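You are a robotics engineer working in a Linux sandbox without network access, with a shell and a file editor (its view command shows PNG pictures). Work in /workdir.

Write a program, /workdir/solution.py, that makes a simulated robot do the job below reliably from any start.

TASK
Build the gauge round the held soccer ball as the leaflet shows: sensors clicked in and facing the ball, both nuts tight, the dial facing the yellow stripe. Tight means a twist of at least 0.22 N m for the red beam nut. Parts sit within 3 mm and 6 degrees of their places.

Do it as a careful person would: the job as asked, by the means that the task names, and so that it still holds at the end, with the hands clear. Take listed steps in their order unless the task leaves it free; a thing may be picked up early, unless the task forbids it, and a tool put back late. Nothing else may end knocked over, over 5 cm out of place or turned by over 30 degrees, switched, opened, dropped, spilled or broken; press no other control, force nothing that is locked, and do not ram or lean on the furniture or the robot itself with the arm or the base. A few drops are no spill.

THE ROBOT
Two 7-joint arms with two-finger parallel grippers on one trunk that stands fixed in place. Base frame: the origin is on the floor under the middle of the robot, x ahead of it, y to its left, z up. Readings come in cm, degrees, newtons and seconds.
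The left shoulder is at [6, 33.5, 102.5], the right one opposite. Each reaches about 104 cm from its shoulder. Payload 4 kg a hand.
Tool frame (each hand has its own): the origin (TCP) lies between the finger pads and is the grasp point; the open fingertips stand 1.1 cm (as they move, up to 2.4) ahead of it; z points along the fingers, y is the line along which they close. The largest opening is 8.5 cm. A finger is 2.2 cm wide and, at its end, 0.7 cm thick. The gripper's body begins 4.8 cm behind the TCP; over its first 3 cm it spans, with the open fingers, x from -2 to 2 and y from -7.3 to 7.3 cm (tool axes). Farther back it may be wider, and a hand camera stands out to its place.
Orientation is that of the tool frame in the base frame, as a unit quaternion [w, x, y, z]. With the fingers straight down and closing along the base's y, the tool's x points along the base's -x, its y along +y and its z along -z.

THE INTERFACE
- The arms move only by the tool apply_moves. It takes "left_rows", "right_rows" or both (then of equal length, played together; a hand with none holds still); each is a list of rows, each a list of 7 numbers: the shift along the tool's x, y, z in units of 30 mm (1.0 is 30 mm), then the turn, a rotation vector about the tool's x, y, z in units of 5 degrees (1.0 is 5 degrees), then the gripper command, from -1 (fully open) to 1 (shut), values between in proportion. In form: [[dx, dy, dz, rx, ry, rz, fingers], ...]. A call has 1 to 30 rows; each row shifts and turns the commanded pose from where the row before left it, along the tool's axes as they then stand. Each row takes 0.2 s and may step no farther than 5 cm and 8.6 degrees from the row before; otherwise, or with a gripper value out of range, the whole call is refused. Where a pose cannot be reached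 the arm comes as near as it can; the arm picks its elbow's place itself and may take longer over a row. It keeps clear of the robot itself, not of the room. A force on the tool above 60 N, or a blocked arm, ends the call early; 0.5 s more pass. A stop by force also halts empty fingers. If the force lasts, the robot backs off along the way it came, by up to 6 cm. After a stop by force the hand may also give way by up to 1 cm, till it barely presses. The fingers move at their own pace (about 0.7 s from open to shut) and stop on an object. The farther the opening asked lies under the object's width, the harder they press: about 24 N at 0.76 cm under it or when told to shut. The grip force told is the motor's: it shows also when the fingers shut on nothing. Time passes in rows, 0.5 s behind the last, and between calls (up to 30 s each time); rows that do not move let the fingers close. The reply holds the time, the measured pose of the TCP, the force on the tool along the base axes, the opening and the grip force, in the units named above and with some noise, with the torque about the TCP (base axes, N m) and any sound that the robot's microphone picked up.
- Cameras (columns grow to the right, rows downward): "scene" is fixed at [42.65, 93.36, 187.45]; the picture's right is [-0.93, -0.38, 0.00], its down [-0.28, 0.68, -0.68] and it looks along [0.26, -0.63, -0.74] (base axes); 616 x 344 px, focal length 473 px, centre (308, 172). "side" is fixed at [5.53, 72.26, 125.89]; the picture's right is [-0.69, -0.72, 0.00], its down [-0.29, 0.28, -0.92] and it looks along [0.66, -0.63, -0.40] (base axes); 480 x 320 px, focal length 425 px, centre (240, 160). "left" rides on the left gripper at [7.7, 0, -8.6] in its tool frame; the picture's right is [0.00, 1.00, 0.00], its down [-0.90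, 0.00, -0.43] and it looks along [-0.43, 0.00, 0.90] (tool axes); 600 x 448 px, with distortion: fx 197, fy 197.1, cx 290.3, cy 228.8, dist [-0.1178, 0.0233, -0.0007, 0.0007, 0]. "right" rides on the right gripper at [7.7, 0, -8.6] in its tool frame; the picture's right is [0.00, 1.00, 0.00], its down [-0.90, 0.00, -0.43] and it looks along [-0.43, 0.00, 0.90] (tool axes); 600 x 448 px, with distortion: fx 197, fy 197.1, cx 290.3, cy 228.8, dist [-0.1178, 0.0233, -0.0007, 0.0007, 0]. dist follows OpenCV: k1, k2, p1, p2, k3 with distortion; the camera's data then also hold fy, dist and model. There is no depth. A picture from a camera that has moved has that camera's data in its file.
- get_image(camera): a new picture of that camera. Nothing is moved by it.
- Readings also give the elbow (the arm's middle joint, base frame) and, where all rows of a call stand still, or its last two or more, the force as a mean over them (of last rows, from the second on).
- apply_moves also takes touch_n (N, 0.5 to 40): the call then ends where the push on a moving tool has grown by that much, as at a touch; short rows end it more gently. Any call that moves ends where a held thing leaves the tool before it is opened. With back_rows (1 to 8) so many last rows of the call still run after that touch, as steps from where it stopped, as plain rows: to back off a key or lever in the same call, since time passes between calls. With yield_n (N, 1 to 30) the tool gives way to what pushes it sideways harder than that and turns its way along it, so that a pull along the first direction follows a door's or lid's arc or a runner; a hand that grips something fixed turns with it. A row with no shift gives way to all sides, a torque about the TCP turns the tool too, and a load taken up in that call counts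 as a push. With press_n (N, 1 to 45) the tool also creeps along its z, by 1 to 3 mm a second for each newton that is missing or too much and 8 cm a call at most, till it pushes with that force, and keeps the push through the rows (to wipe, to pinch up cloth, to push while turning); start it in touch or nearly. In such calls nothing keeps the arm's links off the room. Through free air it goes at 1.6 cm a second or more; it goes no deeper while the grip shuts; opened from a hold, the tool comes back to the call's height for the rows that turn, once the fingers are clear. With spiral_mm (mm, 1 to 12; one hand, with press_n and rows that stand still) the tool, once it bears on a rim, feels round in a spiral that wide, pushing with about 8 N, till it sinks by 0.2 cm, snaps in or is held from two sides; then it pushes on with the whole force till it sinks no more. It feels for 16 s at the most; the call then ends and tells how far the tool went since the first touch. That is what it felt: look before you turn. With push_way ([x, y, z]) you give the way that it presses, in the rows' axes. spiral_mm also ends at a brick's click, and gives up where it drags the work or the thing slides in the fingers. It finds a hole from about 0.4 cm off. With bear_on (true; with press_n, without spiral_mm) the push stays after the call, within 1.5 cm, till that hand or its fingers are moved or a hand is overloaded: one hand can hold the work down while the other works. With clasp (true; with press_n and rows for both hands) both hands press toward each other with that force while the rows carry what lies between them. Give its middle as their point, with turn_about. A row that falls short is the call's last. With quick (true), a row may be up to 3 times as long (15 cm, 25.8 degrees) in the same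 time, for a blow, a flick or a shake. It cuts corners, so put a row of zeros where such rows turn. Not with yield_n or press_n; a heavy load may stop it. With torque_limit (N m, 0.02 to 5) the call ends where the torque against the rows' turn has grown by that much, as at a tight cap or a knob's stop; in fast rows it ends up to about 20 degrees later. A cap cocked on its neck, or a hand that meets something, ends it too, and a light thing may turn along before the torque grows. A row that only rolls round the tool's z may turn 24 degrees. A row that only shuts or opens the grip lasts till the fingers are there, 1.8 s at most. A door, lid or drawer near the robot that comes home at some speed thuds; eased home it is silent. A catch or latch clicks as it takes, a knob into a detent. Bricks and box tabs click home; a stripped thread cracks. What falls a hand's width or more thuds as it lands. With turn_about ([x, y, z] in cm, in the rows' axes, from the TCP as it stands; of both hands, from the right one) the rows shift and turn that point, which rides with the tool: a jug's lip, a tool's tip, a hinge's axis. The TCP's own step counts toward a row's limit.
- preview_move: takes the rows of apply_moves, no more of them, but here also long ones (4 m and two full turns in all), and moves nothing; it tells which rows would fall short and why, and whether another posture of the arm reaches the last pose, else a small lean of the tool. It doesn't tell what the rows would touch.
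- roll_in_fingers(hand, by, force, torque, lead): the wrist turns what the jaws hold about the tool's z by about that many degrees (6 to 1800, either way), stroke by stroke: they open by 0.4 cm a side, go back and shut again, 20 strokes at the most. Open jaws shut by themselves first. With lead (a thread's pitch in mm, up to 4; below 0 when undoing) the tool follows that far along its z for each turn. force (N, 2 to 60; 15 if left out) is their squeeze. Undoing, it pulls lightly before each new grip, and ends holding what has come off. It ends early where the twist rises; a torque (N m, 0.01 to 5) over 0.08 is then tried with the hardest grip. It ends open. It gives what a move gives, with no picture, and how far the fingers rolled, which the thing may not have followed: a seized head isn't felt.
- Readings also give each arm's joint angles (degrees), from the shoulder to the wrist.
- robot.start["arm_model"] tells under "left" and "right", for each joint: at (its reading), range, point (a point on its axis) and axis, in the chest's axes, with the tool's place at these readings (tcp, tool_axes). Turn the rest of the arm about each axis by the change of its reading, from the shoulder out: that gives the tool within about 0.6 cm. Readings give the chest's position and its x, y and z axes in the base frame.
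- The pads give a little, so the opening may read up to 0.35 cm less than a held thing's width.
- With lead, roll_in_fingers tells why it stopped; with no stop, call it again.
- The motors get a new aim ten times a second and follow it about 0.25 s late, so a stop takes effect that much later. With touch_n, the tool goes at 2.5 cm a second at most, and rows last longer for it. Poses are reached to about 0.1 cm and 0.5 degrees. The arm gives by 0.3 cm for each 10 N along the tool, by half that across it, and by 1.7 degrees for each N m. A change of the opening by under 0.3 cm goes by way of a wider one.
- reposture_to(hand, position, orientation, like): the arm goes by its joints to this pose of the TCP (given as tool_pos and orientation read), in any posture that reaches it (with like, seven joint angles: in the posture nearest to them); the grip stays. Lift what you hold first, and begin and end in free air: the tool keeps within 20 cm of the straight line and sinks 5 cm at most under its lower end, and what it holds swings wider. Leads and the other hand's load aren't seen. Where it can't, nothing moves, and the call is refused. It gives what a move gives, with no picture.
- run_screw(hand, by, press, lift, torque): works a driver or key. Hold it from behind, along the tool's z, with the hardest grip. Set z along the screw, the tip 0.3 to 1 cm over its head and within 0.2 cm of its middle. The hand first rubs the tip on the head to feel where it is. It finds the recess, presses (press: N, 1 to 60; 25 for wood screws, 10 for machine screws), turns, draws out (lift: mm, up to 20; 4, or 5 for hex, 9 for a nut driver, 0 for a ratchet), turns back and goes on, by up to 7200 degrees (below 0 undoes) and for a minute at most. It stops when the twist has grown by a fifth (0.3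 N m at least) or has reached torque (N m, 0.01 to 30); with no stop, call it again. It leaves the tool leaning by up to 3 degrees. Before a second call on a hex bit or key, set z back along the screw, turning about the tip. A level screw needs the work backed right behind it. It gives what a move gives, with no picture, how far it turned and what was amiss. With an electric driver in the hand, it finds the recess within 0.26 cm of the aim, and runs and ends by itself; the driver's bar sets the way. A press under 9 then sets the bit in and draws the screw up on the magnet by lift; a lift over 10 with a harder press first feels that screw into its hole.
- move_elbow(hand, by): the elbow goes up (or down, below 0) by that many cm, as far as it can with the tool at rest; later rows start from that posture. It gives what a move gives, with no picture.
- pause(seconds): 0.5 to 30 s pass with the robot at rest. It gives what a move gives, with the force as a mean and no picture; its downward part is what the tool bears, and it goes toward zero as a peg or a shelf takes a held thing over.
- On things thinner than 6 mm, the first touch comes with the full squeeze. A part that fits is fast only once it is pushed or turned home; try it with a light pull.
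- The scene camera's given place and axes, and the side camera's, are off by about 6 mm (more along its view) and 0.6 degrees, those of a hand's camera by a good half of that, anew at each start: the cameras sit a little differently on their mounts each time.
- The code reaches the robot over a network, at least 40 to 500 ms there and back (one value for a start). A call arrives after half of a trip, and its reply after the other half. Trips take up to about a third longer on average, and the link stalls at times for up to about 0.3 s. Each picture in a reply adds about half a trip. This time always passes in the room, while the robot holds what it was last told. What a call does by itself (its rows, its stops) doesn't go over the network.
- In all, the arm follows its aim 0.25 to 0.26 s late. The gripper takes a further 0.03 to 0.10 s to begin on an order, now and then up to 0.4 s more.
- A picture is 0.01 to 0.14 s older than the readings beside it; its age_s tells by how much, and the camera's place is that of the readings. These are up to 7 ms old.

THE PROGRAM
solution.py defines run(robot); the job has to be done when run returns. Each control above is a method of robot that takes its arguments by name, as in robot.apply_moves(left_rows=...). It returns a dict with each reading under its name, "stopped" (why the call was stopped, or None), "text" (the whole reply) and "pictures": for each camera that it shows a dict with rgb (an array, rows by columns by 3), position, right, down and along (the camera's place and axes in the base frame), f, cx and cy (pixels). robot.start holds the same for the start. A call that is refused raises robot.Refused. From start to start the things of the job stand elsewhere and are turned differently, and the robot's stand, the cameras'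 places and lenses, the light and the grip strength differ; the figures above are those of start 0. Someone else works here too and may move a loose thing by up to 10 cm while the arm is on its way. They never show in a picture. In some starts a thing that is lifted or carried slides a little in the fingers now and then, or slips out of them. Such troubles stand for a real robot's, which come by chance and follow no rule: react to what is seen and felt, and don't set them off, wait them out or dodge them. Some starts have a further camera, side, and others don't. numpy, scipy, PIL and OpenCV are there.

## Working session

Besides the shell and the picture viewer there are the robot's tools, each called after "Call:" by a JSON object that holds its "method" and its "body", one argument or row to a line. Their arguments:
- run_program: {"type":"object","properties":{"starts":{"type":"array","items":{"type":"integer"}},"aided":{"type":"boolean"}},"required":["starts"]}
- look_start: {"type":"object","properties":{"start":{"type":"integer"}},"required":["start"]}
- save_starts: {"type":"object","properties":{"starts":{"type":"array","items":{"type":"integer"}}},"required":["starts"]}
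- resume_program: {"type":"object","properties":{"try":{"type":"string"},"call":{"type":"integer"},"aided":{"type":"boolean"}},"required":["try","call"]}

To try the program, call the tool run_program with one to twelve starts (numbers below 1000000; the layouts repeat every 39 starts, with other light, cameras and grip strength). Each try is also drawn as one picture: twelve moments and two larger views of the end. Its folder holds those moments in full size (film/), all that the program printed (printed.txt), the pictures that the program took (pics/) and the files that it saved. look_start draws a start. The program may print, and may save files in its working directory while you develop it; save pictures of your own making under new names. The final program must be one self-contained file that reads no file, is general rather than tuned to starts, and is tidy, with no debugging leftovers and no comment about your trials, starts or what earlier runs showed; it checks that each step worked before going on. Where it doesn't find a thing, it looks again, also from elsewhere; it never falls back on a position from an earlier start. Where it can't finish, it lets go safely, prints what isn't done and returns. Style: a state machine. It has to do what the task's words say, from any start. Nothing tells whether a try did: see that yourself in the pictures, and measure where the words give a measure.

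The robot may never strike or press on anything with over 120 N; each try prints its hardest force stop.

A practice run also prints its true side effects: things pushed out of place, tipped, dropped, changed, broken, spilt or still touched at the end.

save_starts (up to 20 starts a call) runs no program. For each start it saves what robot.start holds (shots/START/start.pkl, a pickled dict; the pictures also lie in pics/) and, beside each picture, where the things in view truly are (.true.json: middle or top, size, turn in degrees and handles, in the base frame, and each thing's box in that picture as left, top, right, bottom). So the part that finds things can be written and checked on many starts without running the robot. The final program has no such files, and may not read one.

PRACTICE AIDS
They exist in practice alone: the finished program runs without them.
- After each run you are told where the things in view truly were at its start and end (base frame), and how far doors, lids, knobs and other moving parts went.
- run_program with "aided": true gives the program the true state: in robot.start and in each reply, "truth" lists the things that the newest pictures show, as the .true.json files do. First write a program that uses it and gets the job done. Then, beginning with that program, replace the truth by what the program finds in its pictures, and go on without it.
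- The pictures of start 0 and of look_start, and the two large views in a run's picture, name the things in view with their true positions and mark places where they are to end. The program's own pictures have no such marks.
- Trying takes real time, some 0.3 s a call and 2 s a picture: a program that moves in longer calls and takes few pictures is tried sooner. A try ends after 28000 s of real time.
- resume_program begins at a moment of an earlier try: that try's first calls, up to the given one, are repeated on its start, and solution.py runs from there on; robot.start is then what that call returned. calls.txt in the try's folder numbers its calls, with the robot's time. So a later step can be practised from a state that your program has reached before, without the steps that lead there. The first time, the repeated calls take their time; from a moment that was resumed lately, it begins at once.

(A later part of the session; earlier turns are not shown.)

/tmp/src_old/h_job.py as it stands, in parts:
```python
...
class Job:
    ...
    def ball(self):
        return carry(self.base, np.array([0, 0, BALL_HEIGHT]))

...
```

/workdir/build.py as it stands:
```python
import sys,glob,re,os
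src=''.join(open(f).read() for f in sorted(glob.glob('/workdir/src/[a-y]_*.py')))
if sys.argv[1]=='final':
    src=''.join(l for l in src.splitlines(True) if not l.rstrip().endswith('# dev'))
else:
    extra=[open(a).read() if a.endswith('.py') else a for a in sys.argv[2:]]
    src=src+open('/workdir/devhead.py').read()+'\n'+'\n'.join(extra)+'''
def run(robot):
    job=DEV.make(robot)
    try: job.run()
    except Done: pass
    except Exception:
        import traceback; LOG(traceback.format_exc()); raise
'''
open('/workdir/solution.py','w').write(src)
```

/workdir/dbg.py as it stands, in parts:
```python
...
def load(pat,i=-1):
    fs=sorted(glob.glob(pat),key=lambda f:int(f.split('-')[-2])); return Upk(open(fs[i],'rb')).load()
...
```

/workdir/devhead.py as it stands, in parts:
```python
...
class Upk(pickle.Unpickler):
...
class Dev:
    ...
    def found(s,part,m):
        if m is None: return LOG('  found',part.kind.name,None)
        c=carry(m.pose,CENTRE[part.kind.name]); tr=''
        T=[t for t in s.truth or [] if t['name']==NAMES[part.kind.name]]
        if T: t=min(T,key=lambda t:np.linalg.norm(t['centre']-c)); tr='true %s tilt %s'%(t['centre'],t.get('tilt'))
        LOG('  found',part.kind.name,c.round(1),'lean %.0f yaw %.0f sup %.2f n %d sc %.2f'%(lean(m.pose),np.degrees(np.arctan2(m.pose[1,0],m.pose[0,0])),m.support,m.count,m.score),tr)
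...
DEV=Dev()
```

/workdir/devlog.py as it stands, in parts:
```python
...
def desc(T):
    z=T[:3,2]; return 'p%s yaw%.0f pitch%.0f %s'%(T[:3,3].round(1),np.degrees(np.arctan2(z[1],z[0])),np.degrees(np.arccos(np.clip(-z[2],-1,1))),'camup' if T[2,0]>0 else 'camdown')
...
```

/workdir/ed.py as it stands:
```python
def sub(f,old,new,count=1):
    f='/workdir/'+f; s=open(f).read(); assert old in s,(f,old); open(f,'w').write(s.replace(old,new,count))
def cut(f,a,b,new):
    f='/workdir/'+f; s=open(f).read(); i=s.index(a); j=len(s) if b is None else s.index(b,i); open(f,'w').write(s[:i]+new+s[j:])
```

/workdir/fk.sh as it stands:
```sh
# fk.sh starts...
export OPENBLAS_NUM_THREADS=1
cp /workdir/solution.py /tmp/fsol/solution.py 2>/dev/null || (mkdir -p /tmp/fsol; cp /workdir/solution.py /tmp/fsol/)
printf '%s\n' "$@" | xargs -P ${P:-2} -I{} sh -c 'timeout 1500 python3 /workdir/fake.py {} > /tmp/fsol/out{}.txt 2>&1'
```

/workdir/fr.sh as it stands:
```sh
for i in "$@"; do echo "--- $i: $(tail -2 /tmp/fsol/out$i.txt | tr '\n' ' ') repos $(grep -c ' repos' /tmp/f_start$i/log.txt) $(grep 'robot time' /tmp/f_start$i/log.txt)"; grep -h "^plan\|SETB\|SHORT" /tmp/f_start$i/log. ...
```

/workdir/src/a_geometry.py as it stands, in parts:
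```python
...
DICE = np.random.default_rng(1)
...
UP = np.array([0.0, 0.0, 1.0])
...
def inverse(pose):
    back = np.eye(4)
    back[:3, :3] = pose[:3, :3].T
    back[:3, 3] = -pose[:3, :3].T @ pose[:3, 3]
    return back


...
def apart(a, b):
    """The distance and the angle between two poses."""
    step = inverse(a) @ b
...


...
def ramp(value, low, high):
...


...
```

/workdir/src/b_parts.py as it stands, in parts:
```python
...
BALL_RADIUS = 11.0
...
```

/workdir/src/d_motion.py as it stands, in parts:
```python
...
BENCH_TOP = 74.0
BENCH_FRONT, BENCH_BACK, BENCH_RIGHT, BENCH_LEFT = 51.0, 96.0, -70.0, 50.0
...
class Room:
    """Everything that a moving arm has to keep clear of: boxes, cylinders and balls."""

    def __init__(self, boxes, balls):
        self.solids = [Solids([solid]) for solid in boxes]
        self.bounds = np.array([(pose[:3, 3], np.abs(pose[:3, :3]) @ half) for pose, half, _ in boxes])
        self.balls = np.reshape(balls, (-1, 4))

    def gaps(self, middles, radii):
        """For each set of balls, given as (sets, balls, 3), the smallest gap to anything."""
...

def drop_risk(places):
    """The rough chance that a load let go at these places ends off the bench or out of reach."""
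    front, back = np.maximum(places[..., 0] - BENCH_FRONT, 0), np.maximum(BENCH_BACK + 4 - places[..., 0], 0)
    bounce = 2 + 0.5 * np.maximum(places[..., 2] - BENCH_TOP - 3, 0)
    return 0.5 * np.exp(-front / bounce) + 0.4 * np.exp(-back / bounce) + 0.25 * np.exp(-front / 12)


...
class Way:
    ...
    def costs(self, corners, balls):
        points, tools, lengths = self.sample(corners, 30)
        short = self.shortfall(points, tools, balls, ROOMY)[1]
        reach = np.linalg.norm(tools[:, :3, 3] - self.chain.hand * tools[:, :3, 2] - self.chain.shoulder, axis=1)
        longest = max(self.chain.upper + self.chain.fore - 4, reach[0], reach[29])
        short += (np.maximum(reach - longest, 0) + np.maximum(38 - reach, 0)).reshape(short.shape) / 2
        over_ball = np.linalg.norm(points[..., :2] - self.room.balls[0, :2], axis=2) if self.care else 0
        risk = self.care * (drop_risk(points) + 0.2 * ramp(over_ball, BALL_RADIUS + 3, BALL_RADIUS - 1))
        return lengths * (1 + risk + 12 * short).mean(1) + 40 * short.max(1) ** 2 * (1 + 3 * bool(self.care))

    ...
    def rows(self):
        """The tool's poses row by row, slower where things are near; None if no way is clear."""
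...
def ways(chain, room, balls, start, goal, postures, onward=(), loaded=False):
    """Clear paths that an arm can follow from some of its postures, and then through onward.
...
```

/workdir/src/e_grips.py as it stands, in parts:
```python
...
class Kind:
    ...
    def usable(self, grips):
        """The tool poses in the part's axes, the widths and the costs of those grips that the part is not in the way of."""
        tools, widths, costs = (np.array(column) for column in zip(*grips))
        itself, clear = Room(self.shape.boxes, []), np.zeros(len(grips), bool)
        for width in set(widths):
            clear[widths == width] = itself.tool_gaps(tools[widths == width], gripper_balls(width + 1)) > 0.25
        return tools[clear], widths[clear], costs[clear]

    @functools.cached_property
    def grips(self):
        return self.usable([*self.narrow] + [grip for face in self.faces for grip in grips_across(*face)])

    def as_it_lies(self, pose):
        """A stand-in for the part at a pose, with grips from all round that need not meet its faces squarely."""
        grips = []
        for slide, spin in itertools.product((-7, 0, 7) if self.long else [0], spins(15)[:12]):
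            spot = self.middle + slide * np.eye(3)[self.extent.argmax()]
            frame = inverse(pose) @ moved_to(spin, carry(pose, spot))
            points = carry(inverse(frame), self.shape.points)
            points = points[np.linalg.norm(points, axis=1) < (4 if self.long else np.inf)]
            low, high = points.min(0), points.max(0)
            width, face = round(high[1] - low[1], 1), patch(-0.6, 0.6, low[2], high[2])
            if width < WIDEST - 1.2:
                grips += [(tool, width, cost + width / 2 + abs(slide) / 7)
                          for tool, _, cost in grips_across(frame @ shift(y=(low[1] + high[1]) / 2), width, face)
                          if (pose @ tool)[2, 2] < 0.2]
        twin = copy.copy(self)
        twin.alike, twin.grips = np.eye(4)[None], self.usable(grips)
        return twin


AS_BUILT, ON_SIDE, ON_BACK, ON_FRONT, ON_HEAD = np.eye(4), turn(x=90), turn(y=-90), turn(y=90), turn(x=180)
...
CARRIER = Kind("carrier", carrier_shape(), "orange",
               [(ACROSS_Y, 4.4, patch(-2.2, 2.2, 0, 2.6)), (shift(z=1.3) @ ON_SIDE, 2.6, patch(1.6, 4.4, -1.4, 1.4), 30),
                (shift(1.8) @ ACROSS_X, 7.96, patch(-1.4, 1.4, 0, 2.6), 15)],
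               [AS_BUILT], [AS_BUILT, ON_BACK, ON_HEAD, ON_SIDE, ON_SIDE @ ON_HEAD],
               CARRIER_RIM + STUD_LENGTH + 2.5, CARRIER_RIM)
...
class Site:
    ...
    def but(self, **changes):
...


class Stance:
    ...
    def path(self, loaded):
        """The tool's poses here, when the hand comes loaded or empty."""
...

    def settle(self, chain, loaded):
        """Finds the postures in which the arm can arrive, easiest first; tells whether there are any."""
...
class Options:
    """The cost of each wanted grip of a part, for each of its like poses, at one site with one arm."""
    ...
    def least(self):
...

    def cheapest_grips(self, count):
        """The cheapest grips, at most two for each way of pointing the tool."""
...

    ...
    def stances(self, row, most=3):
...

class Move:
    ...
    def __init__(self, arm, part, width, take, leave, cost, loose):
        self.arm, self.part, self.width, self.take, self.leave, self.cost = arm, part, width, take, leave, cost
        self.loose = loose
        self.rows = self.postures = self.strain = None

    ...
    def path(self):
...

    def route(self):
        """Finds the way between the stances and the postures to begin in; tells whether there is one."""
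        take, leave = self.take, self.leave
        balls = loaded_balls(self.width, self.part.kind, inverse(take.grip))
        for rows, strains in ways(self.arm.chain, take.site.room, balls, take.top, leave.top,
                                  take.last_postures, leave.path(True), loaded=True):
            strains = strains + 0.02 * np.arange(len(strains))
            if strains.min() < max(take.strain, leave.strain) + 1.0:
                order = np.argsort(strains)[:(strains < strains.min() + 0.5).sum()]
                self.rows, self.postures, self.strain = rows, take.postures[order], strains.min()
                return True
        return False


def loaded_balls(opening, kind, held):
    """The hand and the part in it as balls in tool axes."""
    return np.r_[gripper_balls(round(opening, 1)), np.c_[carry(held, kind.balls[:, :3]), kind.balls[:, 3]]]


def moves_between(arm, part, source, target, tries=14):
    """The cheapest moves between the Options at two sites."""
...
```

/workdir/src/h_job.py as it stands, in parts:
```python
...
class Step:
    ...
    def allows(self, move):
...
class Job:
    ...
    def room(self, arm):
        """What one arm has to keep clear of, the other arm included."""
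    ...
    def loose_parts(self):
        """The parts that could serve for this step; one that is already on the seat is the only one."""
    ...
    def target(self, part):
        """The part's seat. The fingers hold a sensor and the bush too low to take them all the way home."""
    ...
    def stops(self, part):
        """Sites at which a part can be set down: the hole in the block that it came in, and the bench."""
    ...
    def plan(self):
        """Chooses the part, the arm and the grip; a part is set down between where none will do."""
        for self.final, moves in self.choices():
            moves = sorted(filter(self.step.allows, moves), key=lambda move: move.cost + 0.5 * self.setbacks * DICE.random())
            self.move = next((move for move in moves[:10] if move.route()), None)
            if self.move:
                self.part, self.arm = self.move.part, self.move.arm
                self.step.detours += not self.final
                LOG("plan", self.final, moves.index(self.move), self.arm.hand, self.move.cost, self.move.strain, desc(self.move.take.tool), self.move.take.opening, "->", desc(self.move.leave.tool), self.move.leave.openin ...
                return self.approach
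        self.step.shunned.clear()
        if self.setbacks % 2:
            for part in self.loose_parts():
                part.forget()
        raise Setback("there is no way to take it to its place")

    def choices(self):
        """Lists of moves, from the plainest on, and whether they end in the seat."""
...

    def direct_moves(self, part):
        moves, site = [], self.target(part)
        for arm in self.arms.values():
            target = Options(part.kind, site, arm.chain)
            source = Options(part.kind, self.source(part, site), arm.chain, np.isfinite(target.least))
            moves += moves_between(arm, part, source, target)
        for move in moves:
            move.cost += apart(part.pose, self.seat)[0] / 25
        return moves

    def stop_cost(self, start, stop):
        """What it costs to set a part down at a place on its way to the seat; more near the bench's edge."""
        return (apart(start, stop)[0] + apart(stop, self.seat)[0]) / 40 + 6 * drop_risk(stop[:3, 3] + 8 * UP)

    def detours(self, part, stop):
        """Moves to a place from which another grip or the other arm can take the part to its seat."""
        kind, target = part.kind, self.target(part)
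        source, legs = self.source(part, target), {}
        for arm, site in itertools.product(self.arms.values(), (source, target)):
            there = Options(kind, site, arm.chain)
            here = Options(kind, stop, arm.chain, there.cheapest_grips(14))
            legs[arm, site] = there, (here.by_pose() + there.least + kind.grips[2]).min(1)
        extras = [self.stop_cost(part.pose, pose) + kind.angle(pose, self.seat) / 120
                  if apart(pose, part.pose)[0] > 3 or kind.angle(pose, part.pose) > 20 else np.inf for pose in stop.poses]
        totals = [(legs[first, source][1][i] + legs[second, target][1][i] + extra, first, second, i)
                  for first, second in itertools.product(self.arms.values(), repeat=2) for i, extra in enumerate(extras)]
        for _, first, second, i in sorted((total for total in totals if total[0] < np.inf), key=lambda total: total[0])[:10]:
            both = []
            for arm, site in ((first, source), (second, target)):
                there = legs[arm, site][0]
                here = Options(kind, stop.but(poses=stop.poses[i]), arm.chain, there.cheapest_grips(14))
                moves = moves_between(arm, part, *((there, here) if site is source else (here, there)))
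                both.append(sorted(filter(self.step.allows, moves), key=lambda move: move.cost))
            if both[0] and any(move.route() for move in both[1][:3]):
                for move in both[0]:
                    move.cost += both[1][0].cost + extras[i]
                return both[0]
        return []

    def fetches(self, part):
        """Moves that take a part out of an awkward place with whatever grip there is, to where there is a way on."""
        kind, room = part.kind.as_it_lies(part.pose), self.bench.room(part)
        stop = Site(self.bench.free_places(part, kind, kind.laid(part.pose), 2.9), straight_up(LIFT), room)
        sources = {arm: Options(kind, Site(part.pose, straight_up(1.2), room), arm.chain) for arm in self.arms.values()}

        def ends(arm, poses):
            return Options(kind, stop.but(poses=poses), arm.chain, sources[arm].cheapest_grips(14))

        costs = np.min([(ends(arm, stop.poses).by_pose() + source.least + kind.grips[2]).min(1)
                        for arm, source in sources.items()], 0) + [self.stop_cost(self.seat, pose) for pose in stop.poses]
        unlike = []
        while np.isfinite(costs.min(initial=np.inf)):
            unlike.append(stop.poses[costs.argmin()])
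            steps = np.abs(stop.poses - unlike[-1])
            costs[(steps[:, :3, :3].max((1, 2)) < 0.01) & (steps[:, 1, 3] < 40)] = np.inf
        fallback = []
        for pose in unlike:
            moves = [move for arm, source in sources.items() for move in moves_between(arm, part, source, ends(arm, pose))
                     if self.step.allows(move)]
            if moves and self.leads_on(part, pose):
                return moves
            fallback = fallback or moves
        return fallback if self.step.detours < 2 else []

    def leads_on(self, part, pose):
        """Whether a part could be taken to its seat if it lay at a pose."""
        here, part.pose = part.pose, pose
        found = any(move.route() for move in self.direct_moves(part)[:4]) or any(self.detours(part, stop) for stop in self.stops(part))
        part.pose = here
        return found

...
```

```bash
cd /workdir && cat > e1.py <<'EOF'
from ed import *
sub('src/h_job.py','''                return self.approach
''','''                LOG("  route", len(self.move.rows), "risk %.1f" % drop_risk(self.move.rows[:, :3, 3]).sum(), self.move.rows[::3, :3, 3].round().astype(int).tolist())  # dev
                return self.approach
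''')
EOF
python3 e1.py && python3 build.py dev && time sh fk.sh 19 24 && sh fr.sh 19 24; for i in 19 24; do grep -h "^plan\|route" /tmp/f_start$i/log.txt | sed 's/ \+/ /g; s/\], \[/|/g; s/, / /g' | cut -c1-260; done
```

```text
--- 19: right carrier: the right arm finds no way to its next place The gauge is built.  repos 49 robot time 744.27 cpu 217.68
plan False 0 right 10.81 0.00 p[ 67.5 -37.8  77.4] yaw-92 pitch0 camup 6.20 -> p[ 56.8 -25.3  77.4] yaw-30 pitch0 camup 6.20
plan False 0 left 9.96 0.00 p[ 56.2 -25.   76.8] yaw-30 pitch60 camup 6.20 -> p[ 56.2 -18.   76.8] yaw-30 pitch60 camup 6.20
plan True 0 right 5.40 1.26 p[ 56.4 -18.1  76.7] yaw-30 pitch70 camup 6.20 -> p[ 71.8 -27.7  88.9] yaw90 pitch70 camup 6.20
SETBACK the right arm finds no way to its next place
plan False 0 left 10.08 0.02 p[ 56.1 -17.9  77. ] yaw-30 pitch50 camup 6.20 -> p[ 56.1 -24.9  77. ] yaw-30 pitch50 camup 6.20
plan True 1 right 5.37 1.22 p[ 56.4 -25.1  76.7] yaw-30 pitch70 camup 6.20 -> p[ 71.8 -27.7  88.9] yaw90 pitch70 camup 6.20
plan False 0 right 9.63 0.50 p[ 67.7 -51.8  77.2] yaw-89 pitch30 camup 6.20 -> p[73.2 22.  77.2] yaw30 pitch30 camup 6.20
plan True 0 left 3.35 0.22 p[73.2 22.  76.8] yaw30 pitch60 camup 6.20 -> p[71.8  8.3 89. ] yaw-90 pitch60 camup 6.20
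--- 24: The gauge is built.  repos 55 robot time 714.88 cpu 135.15
plan False 0 right 10.61 0.00 p[ 68.4 -36.7  77.4] yaw-93 pitch0 camup 6.20 -> p[ 56.8 -25.3  77.4] yaw-30 pitch0 camup 6.20
plan True 0 right 5.36 1.18 p[ 56.4 -25.1  76.7] yaw-30 pitch70 camup 6.20 -> p[ 71.8 -27.7  88.9] yaw90 pitch70 camup 6.20
plan False 0 right 10.28 0.39 p[ 72.9 -52.2  77.2] yaw-102 pitch30 camup 6.20 -> p[73.2 22.  77.2] yaw30 pitch30 camup 6.20
plan True 0 left 3.35 0.07 p[73.2 22.  76.8] yaw30 pitch60 camup 6.20 -> p[71.8  8.3 89. ] yaw-90 pitch60 camup 6.20
plan True 0 left 4.75 0.46 p[75.7 17.7 77.2] yaw8 pitch10 camup 4.80 -> p[ 70.1 -27.3 88.9] yaw-0 pitch100 camup 4.80
 route 30 risk 8.3 [[75 17 82|71 13 88|66 10 94|63 6 100|61 0 102|60 -8 102|59 -15 103|63 -21 100|66 -25 99|69 -26 97]]
plan True 0 left 3.55 0.31 p[68.8 26.1 76.9] yaw-125 pitch0 camdown 4.80 -> p[70.4 7.7 87.2] yaw-0 pitch90 camup 4.80
 route 22 risk 2.2 [[69 25 81|71 22 84|73 19 86|73 16 89|74 15 92|73 13 94|73 11 96|70 8 95]]
plan True 0 right 2.90 0.29 p[ 79.6 -39.5 79.2] yaw3 pitch60 camup 5.80 -> p[ 71.2 -27.3 85.4] yaw-0 pitch60 camup 5.80
 route 15 risk 3.0 [[79 -39 85|77 -39 93|76 -38 100|74 -36 108|72 -31 113]]
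plan True 0 right 5.18 0.26 p[ 74.1 -49.1 79.2] yaw-13 pitch60 camup 5.80 -> p[71.2 7.7 85.4] yaw0 pitch60 camup 5.80
 route 31 risk 7.1 [[75 -48 84|80 -43 89|84 -39 94|88 -34 99|89 -29 103|88 -22 107|87 -15 111|86 -8 114|84 -1 116|78 3 115|71 8 114]]
plan False 0 right 10.81 0.00 p[ 67.5 -37.8 77.4] yaw-92 pitch0 camup 6.20 -> p[ 56.8 -25.3 77.4] yaw-30 pitch0 camup 6.20
 route 18 risk 2.9 [[69 -39 81|71 -38 84|68 -38 85|66 -38 86|60 -34 86|57 -29 84]]
plan False 0 left 9.96 0.00 p[ 56.2 -25. 76.8] yaw-30 pitch60 camup 6.20 -> p[ 56.2 -18. 76.8] yaw-30 pitch60 camup 6.20
 route 3 risk 0.8 [[56 -23 80]]
plan True 0 right 5.40 1.26 p[ 56.4 -18.1 76.7] yaw-30 pitch70 camup 6.20 -> p[ 71.8 -27.7 88.9] yaw90 pitch70 camup 6.20
 route 37 risk 12.6 [[57 -19 83|59 -21 89|61 -21 97|63 -20 104|64 -21 108|66 -22 111|68 -24 113|69 -24 113|69 -25 113|70 -26 113|70 -26 112|71 -27 112|72 -28 111]]
plan False 0 left 10.08 0.02 p[ 56.1 -17.9 77. ] yaw-30 pitch50 camup 6.20 -> p[ 56.1 -24.9 77. ] yaw-30 pitch50 camup 6.20
 route 3 risk 0.9 [[56 -20 80]]
plan True 1 right 5.37 1.22 p[ 56.4 -25.1 76.7] yaw-30 pitch70 camup 6.20 -> p[ 71.8 -27.7 88.9] yaw90 pitch70 camup 6.20
 route 40 risk 13.8 [[57 -25 83|59 -23 90|61 -22 97|63 -21 105|64 -22 110|65 -23 111|67 -25 112|68 -26 113|69 -26 114|70 -25 114|71 -25 113|71 -26 113|72 -27 112|72 -28 111]]
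plan False 0 right 9.63 0.50 p[ 67.7 -51.8 77.2] yaw-89 pitch30 camup 6.20 -> p[73.2 22. 77.2] yaw30 pitch30 camup 6.20
 route 64 risk 11.3 [[68 -52 81|70 -51 81|72 -51 82|74 -51 82|76 -50 82|78 -50 83|80 -50 83|82 -50 84|84 -49 84|78 -46 85|71 -42 85|65 -37 85|60 -31 83|56 -25 82|54 -18 82|54 -10 82|54 -2 83|54 5 83|54 13 84|60 17 83|67 20 82|73 22 81]]
plan True 0 left 3.35 0.22 p[73.2 22. 76.8] yaw30 pitch60 camup 6.20 -> p[71.8 8.3 89. ] yaw-90 pitch60 camup 6.20
 route 33 risk 3.4 [[75 22 81|80 23 83|80 23 84|80 23 84|81 23 83|82 22 82|82 20 86|81 17 93|79 14 100|77 11 107|75 9 112]]
plan True 0 right 7.37 0.47 p[ 61.2 -41.4 82.2] yaw177 pitch25 camup 4.20 -> p[ 70.1 -23.2 93.4] yaw6 pitch25 camup 2.80
 route 43 risk 7.7 [[61 -41 87|62 -40 86|62 -39 86|63 -38 85|63 -37 84|64 -35 84|64 -34 83|65 -35 83|65 -36 83|64 -34 85|63 -32 87|62 -30 89|62 -27 92|65 -25 95|68 -23 97]]
plan True 0 right 6.16 0.06 p[ 57.4 -46.7 82.2] yaw-3 pitch35 camup 4.20 -> p[70.2 3.6 93.4] yaw-5 pitch35 camup 2.80
 route 25 risk 8.0 [[59 -45 88|63 -39 91|65 -32 93|62 -25 96|60 -19 99|58 -12 101|58 -4 99|63 1 98|68 3 97]]
plan True 0 left 6.35 0.45 p[72.3 32.7 76.6] yaw5 pitch55 camup 4.80 -> p[ 71.8 -8.7 105.6] yaw-90 pitch55 camup 4.80
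 route 27 risk 5.2 [[73 31 82|74 28 87|75 24 91|77 20 96|77 16 102|77 12 108|75 8 111|74 3 112|73 -5 110]]
plan True 0 right 6.10 0.01 p[ 56.4 -32.4 77.2] yaw104 pitch30 camup 5.20 -> p[ 71.6 -27.6 107.8] yaw60 pitch30 camup 5.20
 route 19 risk 3.6 [[59 -33 81|65 -35 82|70 -37 88|71 -37 96|72 -35 103|72 -34 111|72 -28 110]]
plan True 0 left 6.52 0.00 p[56. 9.7 76.9] yaw27 pitch40 camup 5.20 -> p[ 71.3 7.4 107.5] yaw30 pitch40 camup 5.20
 route 16 risk 4.2 [[58 10 81|63 10 86|64 9 93|64 8 101|65 8 109|71 7 110]]
plan True 0 left 5.28 0.00 p[58.3 0.4 77.3] yaw-73 pitch60 camup 4.40 -> p[ 71.5 -8.5 107. ] yaw-75 pitch60 camup 4.40
 route 17 risk 5.1 [[59 1 83|62 3 90|63 3 98|63 1 105|67 -2 110|71 -8 109]]
plan True 0 right 3.94 0.00 p[ 58.4 -53.4 82.5] yaw-3 pitch30 camup 7.40 -> p[ 71.4 -9.8 109. ] yaw0 pitch30 camup 7.40
 route 22 risk 6.8 [[59 -51 88|61 -44 92|63 -38 94|66 -31 98|64 -25 102|64 -20 109|68 -15 114|71 -10 115]]
plan True 0 left 4.48 0.16 p[69. 17.7 76.9] yaw-20 pitch0 camup 4.80 -> p[ 70.4 -27.3 89.2] yaw-0 pitch90 camup 4.80
 route 33 risk 9.4 [[69 17 81|67 14 84|66 12 86|64 10 88|61 6 91|57 1 94|55 -6 97|56 -14 98|59 -20 98|64 -23 98|68 -26 97]]
plan True 0 left 3.45 0.28 p[71.5 25.5 76.9] yaw-122 pitch0 camdown 4.80 -> p[70.4 7.7 87.2] yaw-0 pitch90 camup 4.80
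 route 22 risk 1.8 [[73 25 81|77 23 84|76 22 85|76 22 87|75 20 90|75 16 93|74 12 95|70 8 95]]
plan True 0 right 3.26 0.24 p[ 82.5 -43.7 79.2] yaw-28 pitch60 camup 5.80 -> p[ 71.2 -27.3 85.4] yaw-0 pitch60 camup 5.80
 route 17 risk 3.4 [[82 -44 85|78 -43 92|76 -42 99|77 -38 105|74 -34 111|71 -28 114]]
plan True 0 right 3.95 0.23 p[ 84.9 -36.5 79.2] yaw13 pitch60 camup 5.80 -> p[71.2 7.7 85.4] yaw0 pitch60 camup 5.80
 route 29 risk 6.8 [[85 -37 84|84 -38 90|87 -35 96|89 -30 101|88 -24 106|87 -17 109|86 -10 112|84 -3 116|79 2 116|73 6 114]]
plan False 0 right 10.61 0.00 p[ 68.4 -36.7 77.4] yaw-93 pitch0 camup 6.20 -> p[ 56.8 -25.3 77.4] yaw-30 pitch0 camup 6.20
 route 17 risk 3.6 [[68 -37 81|68 -38 86|64 -36 87|60 -33 87|56 -28 85|57 -25 81]]
plan True 0 right 5.36 1.18 p[ 56.4 -25.1 76.7] yaw-30 pitch70 camup 6.20 -> p[ 71.8 -27.7 88.9] yaw90 pitch70 camup 6.20
 route 37 risk 12.2 [[57 -25 83|59 -24 90|61 -22 97|63 -20 104|67 -21 110|68 -23 112|69 -24 112|70 -25 112|70 -26 112|71 -27 112|72 -27 112|72 -28 112|72 -28 111]]
plan False 0 right 10.28 0.39 p[ 72.9 -52.2 77.2] yaw-102 pitch30 camup 6.20 -> p[73.2 22. 77.2] yaw30 pitch30 camup 6.20
 route 52 risk 12.0 [[71 -52 81|68 -52 81|70 -52 82|71 -51 83|68 -46 85|65 -39 86|61 -32 87|58 -25 88|54 -18 89|54 -10 88|54 -3 86|54 5 85|56 10 84|59 12 84|63 15 83|66 17 82|70 20 81|73 22 81]]
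plan True 0 left 3.35 0.07 p[73.2 22. 76.8] yaw30 pitch60 camup 6.20 -> p[71.8 8.3 89. ] yaw-90 pitch60 camup 6.20
 route 29 risk 3.5 [[74 22 81|76 22 82|75 22 82|76 21 82|78 21 83|77 19 89|77 17 96|76 16 103|75 14 110|73 10 112]]
plan True 0 right 7.10 0.39 p[ 60.8 -40.1 82.2] yaw174 pitch25 camup 4.20 -> p[ 70.1 -23.2 93.4] yaw6 pitch25 camup 2.80
 route 44 risk 6.9 [[61 -40 87|62 -40 87|62 -39 86|63 -39 85|63 -38 85|64 -38 84|64 -38 84|65 -37 83|66 -37 83|66 -37 82|67 -36 82|66 -35 84|63 -33 87|62 -27 91|66 -24 96]]
plan True 0 right 6.22 0.07 p[ 56.7 -45.1 82.2] yaw-6 pitch35 camup 4.20 -> p[70.2 3.6 93.4] yaw-5 pitch35 camup 2.80
 route 26 risk 8.0 [[58 -43 87|64 -37 88|65 -31 90|62 -26 94|60 -19 98|57 -13 101|59 -5 101|63 0 99|67 3 97]]
plan True 0 left 6.27 0.43 p[74.5 32.1 76.6] yaw-4 pitch55 camup 4.80 -> p[ 71.8 -8.7 105.6] yaw-90 pitch55 camup 4.80
 route 28 risk 4.5 [[75 31 81|77 28 84|80 26 87|81 23 92|81 20 96|80 17 101|78 11 106|77 5 110|74 -3 111|72 -9 109]]
plan True 0 right 5.96 0.00 p[ 59.1 -32.6 77.2] yaw85 pitch30 camup 5.20 -> p[ 71.6 -27.6 107.8] yaw60 pitch30 camup 5.20
 route 17 risk 4.0 [[60 -33 83|65 -35 89|69 -37 95|70 -36 102|70 -34 109|71 -29 111]]
plan True 0 left 6.95 0.16 p[61.2 10.4 76.9] yaw-74 pitch40 camup 5.20 -> p[ 71.3 7.4 107.5] yaw30 pitch40 camup 5.20
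 route 26 risk 6.1 [[61 10 80|62 9 80|63 9 85|64 9 89|64 8 93|65 8 97|65 8 102|65 7 108|69 7 110]]
plan True 0 left 5.33 0.00 p[57.9 3. 77.3] yaw-72 pitch60 camup 4.40 -> p[ 71.5 -8.5 107. ] yaw-75 pitch60 camup 4.40
 route 16 risk 5.1 [[59 4 83|60 3 90|61 1 98|63 -3 104|67 -6 110|71 -9 109]]
plan True 0 right 3.93 0.02 p[ 57.3 -51.9 82.5] yaw-6 pitch30 camup 7.40 -> p[ 71.4 -9.8 109. ] yaw0 pitch30 camup 7.40
 route 27 risk 6.1 [[60 -51 88|67 -49 89|73 -47 91|77 -44 97|78 -40 103|78 -33 107|77 -27 112|76 -20 115|73 -13 115]]
real	3m43.697s
user	5m47.582s
sys	0m5.575s
```

```bash
cd /workdir && ls runs/021_start24 | grep -v "^st_\|^view\|^m0\|^p0\|^m1\|^p1" | head; grep -n "held thing left" -B3 -A3 runs/021_start24/log.txt | cut -c1-330 | tail -9; grep -n "held thing left" runs/021_start19/log.txt | cut -c1-400; grep -n "found spacer" runs/021_start19/log.txt | cut -c1-200 | tail -8; cat devlog.py | head -60
```

```text
calls.txt
film
film.png
log.txt
pics
printed.txt
solution.py
--
476-  #240 t555.5 l apply1 {'touch_n': 6} p[ 56.24 -24.91  76.81] F[-0.1, -0.4, 0.0] T[-0.04, 0.0, 0.03] w6.16/0.0 J[29, 82, -57, 87, 146, 68, -116]  
477-  #241 t557.4 l apply1  p[ 56.24 -24.92  76.84] F[-0.08, 0.28, 0.14] T[-0.01, -0.01, -0.04] w4.37/28.6 J[29, 82, -57, 87, 146, 68, -116]  
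478-== left carrier/bring n 241 cpu 129 mem 256
479:  #242 t560.4 l apply30  p[ 60.44 -23.13  95.07] F[0.2, 0.0, 2.8] T[0.1, 0.29, -0.09] w0.0/22.4 J[20, 64, -65, 88, 129, 57, -97] stopped in row 12 (left hand): the held thing left the tool; cp is now the measured one heard: thud
480:SETBACK stopped in row 12 (left hand): the held thing left the tool; the commanded pose is now the measured one
481-== left carrier/recover n 242 cpu 129 mem 256
482-== left carrier/look_round n 242 cpu 129 mem 256
483-  strain 0.00 1.30
131:  #69 t139.0 l apply28  p[70.29  9.19 97.82] F[0.2, 0.2, 0.4] T[0.0, 0.04, -0.03] w0.0/25.1 J[58, 47, 35, 114, -34, -44, -8] stopped in row 26 (left hand): the held thing left the tool; cp is now the measured one 
132:SETBACK stopped in row 26 (left hand): the held thing left the tool; the commanded pose is now the measured one
254:  #128 t263.9 r apply30  p[ 77.15 -18.77 109.79] F[-1.2, 1.7, 0.6] T[-0.16, 0.02, -0.23] w0.02/24.6 J[41, 29, 36, 92, -11, 4, -8] stopped in row 24 (right hand): the held thing left the tool; cp is now the measured one heard: thud, thud
255:SETBACK stopped in row 24 (right hand): the held thing left the tool; the commanded pose is now the measured one
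913:  #497 t1070.5 l apply20  p[58.58  5.63 88.11] F[0.5, 1.2, 3.6] T[-0.12, 0.24, 0.02] w0.02/21.7 J[46, 42, -1, 92, 56, 49, -114] stopped in row 10 (left hand): the held thing left the tool; cp is now the measured one heard: thud
914:SETBACK stopped in row 10 (left hand): the held thing left the tool; the commanded pose is now the measured one
56:  found spacer [ 74.6 -49.2  77. ] lean 0 yaw 167 sup 0.91 n 765 sc 0.81 true [74.7, -49.2, 77.0] tilt 0
57:  found spacer [ 80.  -39.5  77. ] lean 0 yaw -87 sup 0.88 n 810 sc 0.81 true [80.2, -39.5, 77.0] tilt 0
267:  found spacer [71.3  7.9 83.2] lean 1 yaw -92 sup 0.50 n 40 sc 0.18 true [71.8, -27.3, 83.2] tilt 0
268:  found spacer [ 93. -33.  76.] lean 90 yaw -79 sup 0.90 n 291 sc 0.80 true [93.2, -33.0, 76.0] tilt 90
269:  found spacer [ 93.1 -33.   75.8] lean 90 yaw -79 sup 0.90 n 291 sc 0.80 true [93.2, -33.0, 76.0] tilt 90
270:  found spacer [ 93. -33.  76.] lean 90 yaw -79 sup 0.90 n 291 sc 0.80 true [93.2, -33.0, 76.0] tilt 90
import pickle,time,os,re
import numpy as np
from scipy.spatial.transform import Rotation
np.set_printoptions(precision=2,suppress=True,linewidth=250)
class Log:
    def __init__(s): s.f=None; s.n=0; s.pics=0; s.t=0; s.tag=''; s.truth=None
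    def __call__(s,*a):
        if s.f is None: s.f=open('log.txt' if '/runs/' in os.getcwd() else '/dev/stdout','a')
        print(*[('%.2f'%x if isinstance(x,float) else x) for x in a],file=s.f,flush=True)
    def call(s,arm,control,k,o):
        s.n+=1; h=arm.hand; s.t=o['time']
        g={a:(np.round(b,2).tolist()) for a,b in k.items() if not a.endswith('rows') and a not in('hand','position','orientation','like','push_way','turn_about')}
        n=len(k.get(h+'_rows',[])); extra=[l for l in o['text'].split('\n') if not re.match(r'(time|left|right|chest|stopped|truth)',l)]
        s(f"  #{s.n} t{o['time']} {h[0]} {control[:5]}{n or ''} {g or ''} p{np.array(o[h+'_tool_pos'])} F{o.get(h+'_mean force',o[h+'_wrist_force'])} T{o[h+'_wrist_torque']} w{o[h+'_gripper_width']}/{o[h+'_grasp_force']} J{np.round(o[h+'_joint angles']).astype(int).tolist()}",(o['stopped'] or '').replace('the commanded pose','cp')[:170],'|'.join(extra)[:300])
    def picture(s,arm,p,o={}):
        s.truth=o.get('truth')
        s.n+=1; s.pics+=1
        q={k:v for k,v in p.items() if k!='rgb'}
        import cv2
        cv2.imwrite(f'p{s.n:04d}.png',np.asarray(p['rgb'])[...,::-1])
        pickle.dump(dict(pic=q,hand=arm.hand,opening=arm.opening,given=arm.lens.given,mount=arm.lens.mount,wood=arm.lens.wood,held=arm.held,tag=s.tag,truth=s.truth),open(f'p{s.n:04d}.pkl','wb'))
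        s(f"  #{s.n} picture {arm.hand}")
LOG=Log()
def desc(T):
    z=T[:3,2]; return 'p%s yaw%.0f pitch%.0f %s'%(T[:3,3].round(1),np.degrees(np.arctan2(z[1],z[0])),np.degrees(np.arccos(np.clip(-z[2],-1,1))),'camup' if T[2,0]>0 else 'camdown')
def six(T): return '%s%s'%(T[:3,3].round(2),np.degrees(Rotation.from_matrix(T[:3,:3]).as_rotvec()).round(1))
```

```bash
cd /workdir && cat > e1.py <<'EOF'
from ed import *
f='src/d_motion.py'
cut(f,'def drop_risk(places):','CARES = ','''def drop_risk(places, ball):
    """The rough chance that a load let go at these places ends off the bench or out of reach."""
    front, back = np.maximum(places[..., 0] - BENCH_FRONT, 0), np.maximum(BENCH_BACK + 4 - places[..., 0], 0)
    bounce = 2 + 0.5 * np.maximum(places[..., 2] - BENCH_TOP - 3, 0)
    x, y, z = np.moveaxis(places[..., :3] - ball[:3], -1, 0)
    over_ball = ramp(np.hypot(x, y), BALL_RADIUS + 3, BALL_RADIUS - 1) * ramp(z, -2, 2)
    behind_ball = ramp(x, 0, 8) * ramp(np.abs(y), BALL_RADIUS + 9, BALL_RADIUS + 1)
    return (0.5 * np.exp(-front / bounce) + 0.4 * np.exp(-back / bounce) + 0.2 * np.exp(-front / 12)
            + 0.4 * np.maximum(over_ball, behind_ball))


''')
cut(f,'        over_ball = np.linalg.norm(points[..., :2] - self.room','        return lengths * (1 + risk','''        risk = self.care * drop_risk(points, self.room.balls[0]) if self.care else 0
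''')
sub(f,'''boxes, cylinders and balls."""''','''boxes, cylinders and balls, the soccer ball first."""''')
f='src/e_grips.py'
cut(f,'''    def route(self):''','def loaded_balls','''    @functools.cached_property
    def price(self):
        """Finds the way between the stances and the postures to begin in, and adds the way's risk to the cost."""
        take, leave = self.take, self.leave
        balls = loaded_balls(self.width, self.part.kind, inverse(take.grip))
        for rows, strains in ways(self.arm.chain, take.site.room, balls, take.top, leave.top,
                                  take.last_postures, leave.path(True), loaded=True):
            strains = strains + 0.02 * np.arange(len(strains))
            if strains.min() < max(take.strain, leave.strain) + 1.0:
                order = np.argsort(strains)[:(strains < strains.min() + 0.5).sum()]
                self.rows, self.postures, self.strain = rows, take.postures[order], strains.min()
                return self.cost + 0.3 * drop_risk(rows[:, :3, 3], take.site.room.balls[0]).sum()
        return np.inf


def best_of(moves, rivals=3, tries=10):
    """Of the cheapest few moves for which there is a way, the one with the lowest price; None if there is none."""
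    moves = sorted(moves, key=lambda move: move.cost)[:tries]
    passable = itertools.islice((move for move in moves if move.price < np.inf), rivals)
    return min(passable, key=lambda move: move.price, default=None)


''')
sub(f,'''        self.arm, self.part, self.width, self.take, self.leave, self.cost = arm, part, width, take, leave, cost
        self.loose = loose
''','''        self.arm, self.part, self.width, self.take, self.leave, self.cost = arm, part, width, take, leave, cost
        self.loose = loose
''')
f='src/h_job.py'
cut(f,'''        for self.final, moves in self.choices():''','''            if self.move:''','''        for self.final, moves in self.choices():
            for move in moves:
                move.cost += 0.5 * self.setbacks * DICE.random()
            self.move = best_of(moves)
''')
sub(f,'"risk %.1f" % drop_risk(self.move.rows[:, :3, 3]).sum()','"risk %.1f" % drop_risk(self.move.rows[:, :3, 3], self.bench.ball).sum()')
sub(f,'moves.index(self.move), ','')
sub(f,'6 * drop_risk(stop[:3, 3] + 8 * UP)','8 * drop_risk(stop[:3, 3] + 8 * UP, self.bench.ball)')
sub(f,'''            moves += moves_between(arm, part, source, target)
        for move in moves:''','''            moves += self.moves_between(arm, part, source, target)
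        for move in moves:''')
sub(f,'''    def direct_moves(self, part):''','''    def moves_between(self, arm, part, source, target):
        return list(filter(self.step.allows, moves_between(arm, part, source, target)))

    def direct_moves(self, part):''')
cut(f,'''        for _, first, second, i in sorted((total''','''    def fetches(self''','''        found = []
        for _, first, second, i in sorted((total for total in totals if total[0] < np.inf), key=lambda total: total[0])[:60]:
            if len(found) == 4 or tried.count(None) == 10:
                break
        return []

''')
cut(f,'''        found = []
        for _, first, second, i in sorted''','''    def fetches(self''','''        totals, found = sorted((total for total in totals if total[0] < np.inf), key=lambda total: total[0]), []
        for _ in range(10):
            if not totals or len(found) == 4:
                break
            (_, first, second, i), both = totals.pop(0), []
            for arm, site in ((first, source), (second, target)):
                there = legs[arm, site][0]
                here = Options(kind, stop.but(poses=stop.poses[i]), arm.chain, there.cheapest_grips(14))
                both.append(self.moves_between(arm, part, *((there, here) if site is source else (here, there))))
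            onward = both[0] and best_of(both[1], 1, 3)
            for move in both[0] if onward else ():
                move.cost += onward.price + extras[i]
            if onward and best_of(both[0], 1, 3):
                found.append(best_of(both[0], 1, 3))
                totals = [total for total in totals if total[2] is not second or apart(*stop.poses[[i, total[3]]])[0] > 12]
        return found

''')
sub(f,'''moves = [move for arm, source in sources.items() for move in moves_between(arm, part, source, ends(arm, pose))
                     if self.step.allows(move)]''','''moves = [move for arm, source in sources.items() for move in self.moves_between(arm, part, source, ends(arm, pose))]''')
sub(f,'found = any(move.route() for move in self.direct_moves(part)[:4]) or any(self.detours(part, stop) for stop in self.stops(part))','found = best_of(self.direct_moves(part), 1, 4) or any(self.detours(part, stop, 1) for stop in self.stops(part))')
sub(f,'def detours(self, part, stop):','def detours(self, part, stop, most=4):')
sub(f,'len(found) == 4','len(found) == most')
sub(f,'self.move = best_of(moves)','self.move = best_of(moves, 2 if self.final else 8)')
sub('src/e_grips.py','def best_of(moves, rivals=3, tries=10):','def best_of(moves, rivals, tries=10):')
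EOF
python3 e1.py && grep -n "route()" src/*.py; python3 build.py dev && cat > rt.sh <<'EOF'
for i in "$@"; do grep -h "^plan\|route\|SETB" /tmp/f_start$i/log.txt | sed 's/ \+/ /g; s/\], \[/|/g; s/, / /g' | cut -c1-230 | sed -n "${A:-1},${B:-99}p"; done
EOF
time sh fk.sh 19 24 && sh fr.sh 19 24 | grep -e ---; A=5 B=20 sh rt.sh 19 24
```

```text
--- 19: The gauge is built.  repos 34 robot time 643.62 cpu 182.12
--- 24: The gauge is built.  repos 41 robot time 662.35 cpu 168.21
plan True right 2.90 0.30 p[ 79.6 -39.5 79.2] yaw3 pitch60 camup 5.80 -> p[ 71.2 -27.3 85.4] yaw-0 pitch60 camup 5.80
 route 15 risk 2.8 [[79 -40 85|78 -40 93|77 -39 100|76 -36 107|73 -31 112]]
plan True right 5.18 0.26 p[ 74.1 -49.1 79.2] yaw-13 pitch60 camup 5.80 -> p[71.2 7.7 85.4] yaw0 pitch60 camup 5.80
 route 31 risk 10.6 [[75 -49 83|78 -46 86|79 -42 93|78 -39 100|78 -37 107|77 -30 109|77 -22 111|76 -15 112|75 -7 114|74 1 115|71 8 114]]
plan False right 13.57 0.00 p[ 67.5 -37.8 77.4] yaw-92 pitch0 camup 6.20 -> p[ 56.8 -25.3 77.4] yaw-30 pitch0 camup 6.20
 route 16 risk 2.8 [[68 -38 82|68 -39 86|66 -38 88|60 -33 86|57 -28 83|57 -25 81]]
plan True right 5.37 1.25 p[ 56.4 -25.1 76.7] yaw-30 pitch70 camup 6.20 -> p[ 71.8 -27.7 88.9] yaw90 pitch70 camup 6.20
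 route 39 risk 13.3 [[57 -24 82|58 -22 89|59 -22 97|61 -21 103|63 -22 108|65 -24 113|66 -26 114|67 -26 114|68 -27 113|69 -27 113|70 -27 112|70 -27 112|71 -28 111]]
plan False right 11.60 0.00 p[ 67.7 -52.4 77.4] yaw-89 pitch0 camdown 6.20 -> p[ 56.8 -25.3 77.4] yaw-30 pitch0 camdown 6.20
 route 20 risk 2.1 [[68 -52 81|70 -50 82|71 -47 83|71 -44 85|65 -40 87|62 -33 85|58 -27 82]]
plan True left 3.82 0.15 p[ 56.2 -25. 76.8] yaw-30 pitch60 camup 6.20 -> p[71.8 8.3 89. ] yaw-90 pitch60 camup 6.20
 route 23 risk 9.1 [[56 -25 81|57 -23 86|55 -17 91|55 -12 97|57 -6 102|61 -1 106|65 4 110|71 8 111]]
plan True right 7.95 0.33 p[ 61.2 -41.4 82.2] yaw177 pitch25 camdown 4.20 -> p[ 70.1 -23.2 93.4] yaw6 pitch25 camdown 2.80
 route 45 risk 5.4 [[61 -41 87|62 -39 86|62 -37 84|63 -37 84|65 -37 84|66 -37 84|67 -37 84|68 -37 85|69 -37 85|70 -37 85|71 -37 85|69 -36 86|66 -34 88|64 -31 90|64 -24 95]]
plan True right 6.16 0.13 p[ 57.4 -46.7 82.2] yaw-3 pitch35 camup 4.20 -> p[70.2 3.6 93.4] yaw-5 pitch35 camup 2.80
 route 24 risk 7.4 [[58 -44 87|61 -37 88|63 -30 89|60 -24 92|57 -17 95|56 -9 95|58 -2 98|64 1 97]]
plan True right 3.26 0.24 p[ 82.5 -43.7 79.2] yaw-28 pitch60 camup 5.80 -> p[ 71.2 -27.3 85.4] yaw-0 pitch60 camup 5.80
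 route 16 risk 3.0 [[82 -43 85|80 -42 92|79 -41 100|77 -38 106|74 -33 111|71 -27 114]]
plan True right 3.95 0.26 p[ 84.9 -36.5 79.2] yaw13 pitch60 camup 5.80 -> p[71.2 7.7 85.4] yaw0 pitch60 camup 5.80
 route 28 risk 10.5 [[84 -37 85|82 -37 93|80 -37 100|78 -35 106|78 -29 110|77 -21 109|76 -14 110|75 -6 112|74 1 115|71 8 114]]
plan False right 14.38 0.00 p[ 72.8 -52.7 77.4] yaw-102 pitch10 camup 6.20 -> p[ 56.6 -25.2 77.4] yaw-30 pitch10 camup 6.20
 route 21 risk 3.6 [[72 -52 81|69 -47 84|65 -40 86|61 -35 88|60 -32 86|59 -29 84|58 -27 82]]
plan True right 5.36 1.25 p[ 56.4 -25.1 76.7] yaw-30 pitch70 camup 6.20 -> p[ 71.8 -27.7 88.9] yaw90 pitch70 camup 6.20
 route 40 risk 13.0 [[57 -25 83|59 -25 90|61 -25 98|61 -24 104|63 -24 109|66 -24 111|68 -25 113|70 -26 113|71 -26 114|71 -27 113|71 -27 113|72 -27 112|72 -27 112|72 -28 111]]
plan False right 9.53 0.00 p[ 68.4 -37.2 77.2] yaw87 pitch20 camup 6.20 -> p[58.5 16.8 77.2] yaw60 pitch20 camup 6.20
 route 32 risk 8.7 [[70 -39 81|71 -42 83|68 -43 88|65 -36 88|61 -29 87|57 -23 86|55 -16 85|52 -8 84|53 -1 83|56 7 82|58 14 81]]
plan True left 3.11 0.03 p[59. 17.8 76.8] yaw-120 pitch60 camup 6.20 -> p[71.8 8.3 89. ] yaw-90 pitch60 camup 6.20
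 route 17 risk 4.0 [[61 17 82|66 16 87|66 18 95|65 16 102|67 13 109|71 9 111]]
plan True right 7.10 0.39 p[ 60.8 -40.1 82.2] yaw174 pitch25 camup 4.20 -> p[ 70.1 -23.2 93.4] yaw6 pitch25 camup 2.80
 route 46 risk 6.5 [[61 -40 87|62 -40 87|62 -39 86|63 -39 85|64 -38 85|64 -38 84|65 -37 84|66 -37 83|66 -36 83|66 -36 82|66 -37 83|65 -37 84|64 -35 87|62 -32 90|63 -27 95|68 -23 97]]
plan True right 6.25 0.06 p[ 56.7 -45.1 82.2] yaw-6 pitch30 camup 4.20 -> p[70.1 3.6 93.4] yaw-5 pitch30 camup 2.80
 route 25 risk 7.4 [[59 -44 87|65 -39 87|64 -33 90|61 -26 93|59 -19 96|57 -13 99|58 -5 101|63 1 98|68 3 97]]
real	3m9.478s
user	5m43.356s
sys	0m7.294s
```

```bash
cd /workdir && sed -i 's/0.2 \* np.exp(-front \/ 12)/0.1 * np.exp(-front \/ 12)/; s/+ 0.4 \* np.maximum(over_ball, behind_ball))/+ np.maximum(0.7 * over_ball, 0.5 * behind_ball))/' src/d_motion.py && python3 build.py dev && cat dbg.py && cat > t4.py <<'EOF'
from dbg import *
import glob
f=[g for g in glob.glob('/tmp/f_start19/st_*-plan.pkl')]; f.sort(key=lambda g:int(g.split('-')[-2]))
DEV.robot=type('R',(),dict(start=pickle.load(open('shots/19/start.pkl','rb'))))()
job=Upk(open(f[4],'rb')).load(); print(job.step.name)
part=job.loose_parts()[0]; print(part.middle)
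site=job.target(part)
for arm in job.arms.values():
    o=Options(CARRIER,site,arm.chain); g,w,c=CARRIER.grips; t=c+o.least
    for width in set(w):
        idx=np.flatnonzero(w==width); idx=idx[np.argsort(t[idx])[:4]]
        for i in idx:
            if np.isfinite(t[i]):
                st=next(o.stances(i)); ok=st.settle(arm.chain,True)
                print(arm.hand,width,'grip %.2f site %.2f'%(c[i],o.least[i]),desc(st.tool),st.opening,ok,ok and round(st.strain,2))
EOF
export OPENBLAS_NUM_THREADS=1; python3 t4.py
```

```text
import sys,glob; sys.path.insert(0,'/workdir')
import solution as S
from solution import *
class R:
    class Refused(Exception): pass
DEV.robot=R()
def load(pat,i=-1):
    fs=sorted(glob.glob(pat),key=lambda f:int(f.split('-')[-2])); return Upk(open(fs[i],'rb')).load()
R.start=pickle.load(open('/workdir/shots/0/start.pkl','rb'))
right carrier
[ 67.41 -39.21  75.3 ]
right 4.4 grip 1.01 site 1.50 p[ 71.8 -28.   88.2] yaw90 pitch80 camup 6.2 True 0.79
right 4.4 grip 0.98 site 1.55 p[ 71.8 -27.9  88.4] yaw90 pitch70 camup 6.2 True 1.01
right 4.4 grip 1.03 site 1.50 p[ 71.8 -27.7  88.9] yaw90 pitch70 camup 6.2 True 1.08
right 4.4 grip 1.12 site 1.49 p[ 71.8 -27.8  89.2] yaw90 pitch80 camup 6.2 True 0.82
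```

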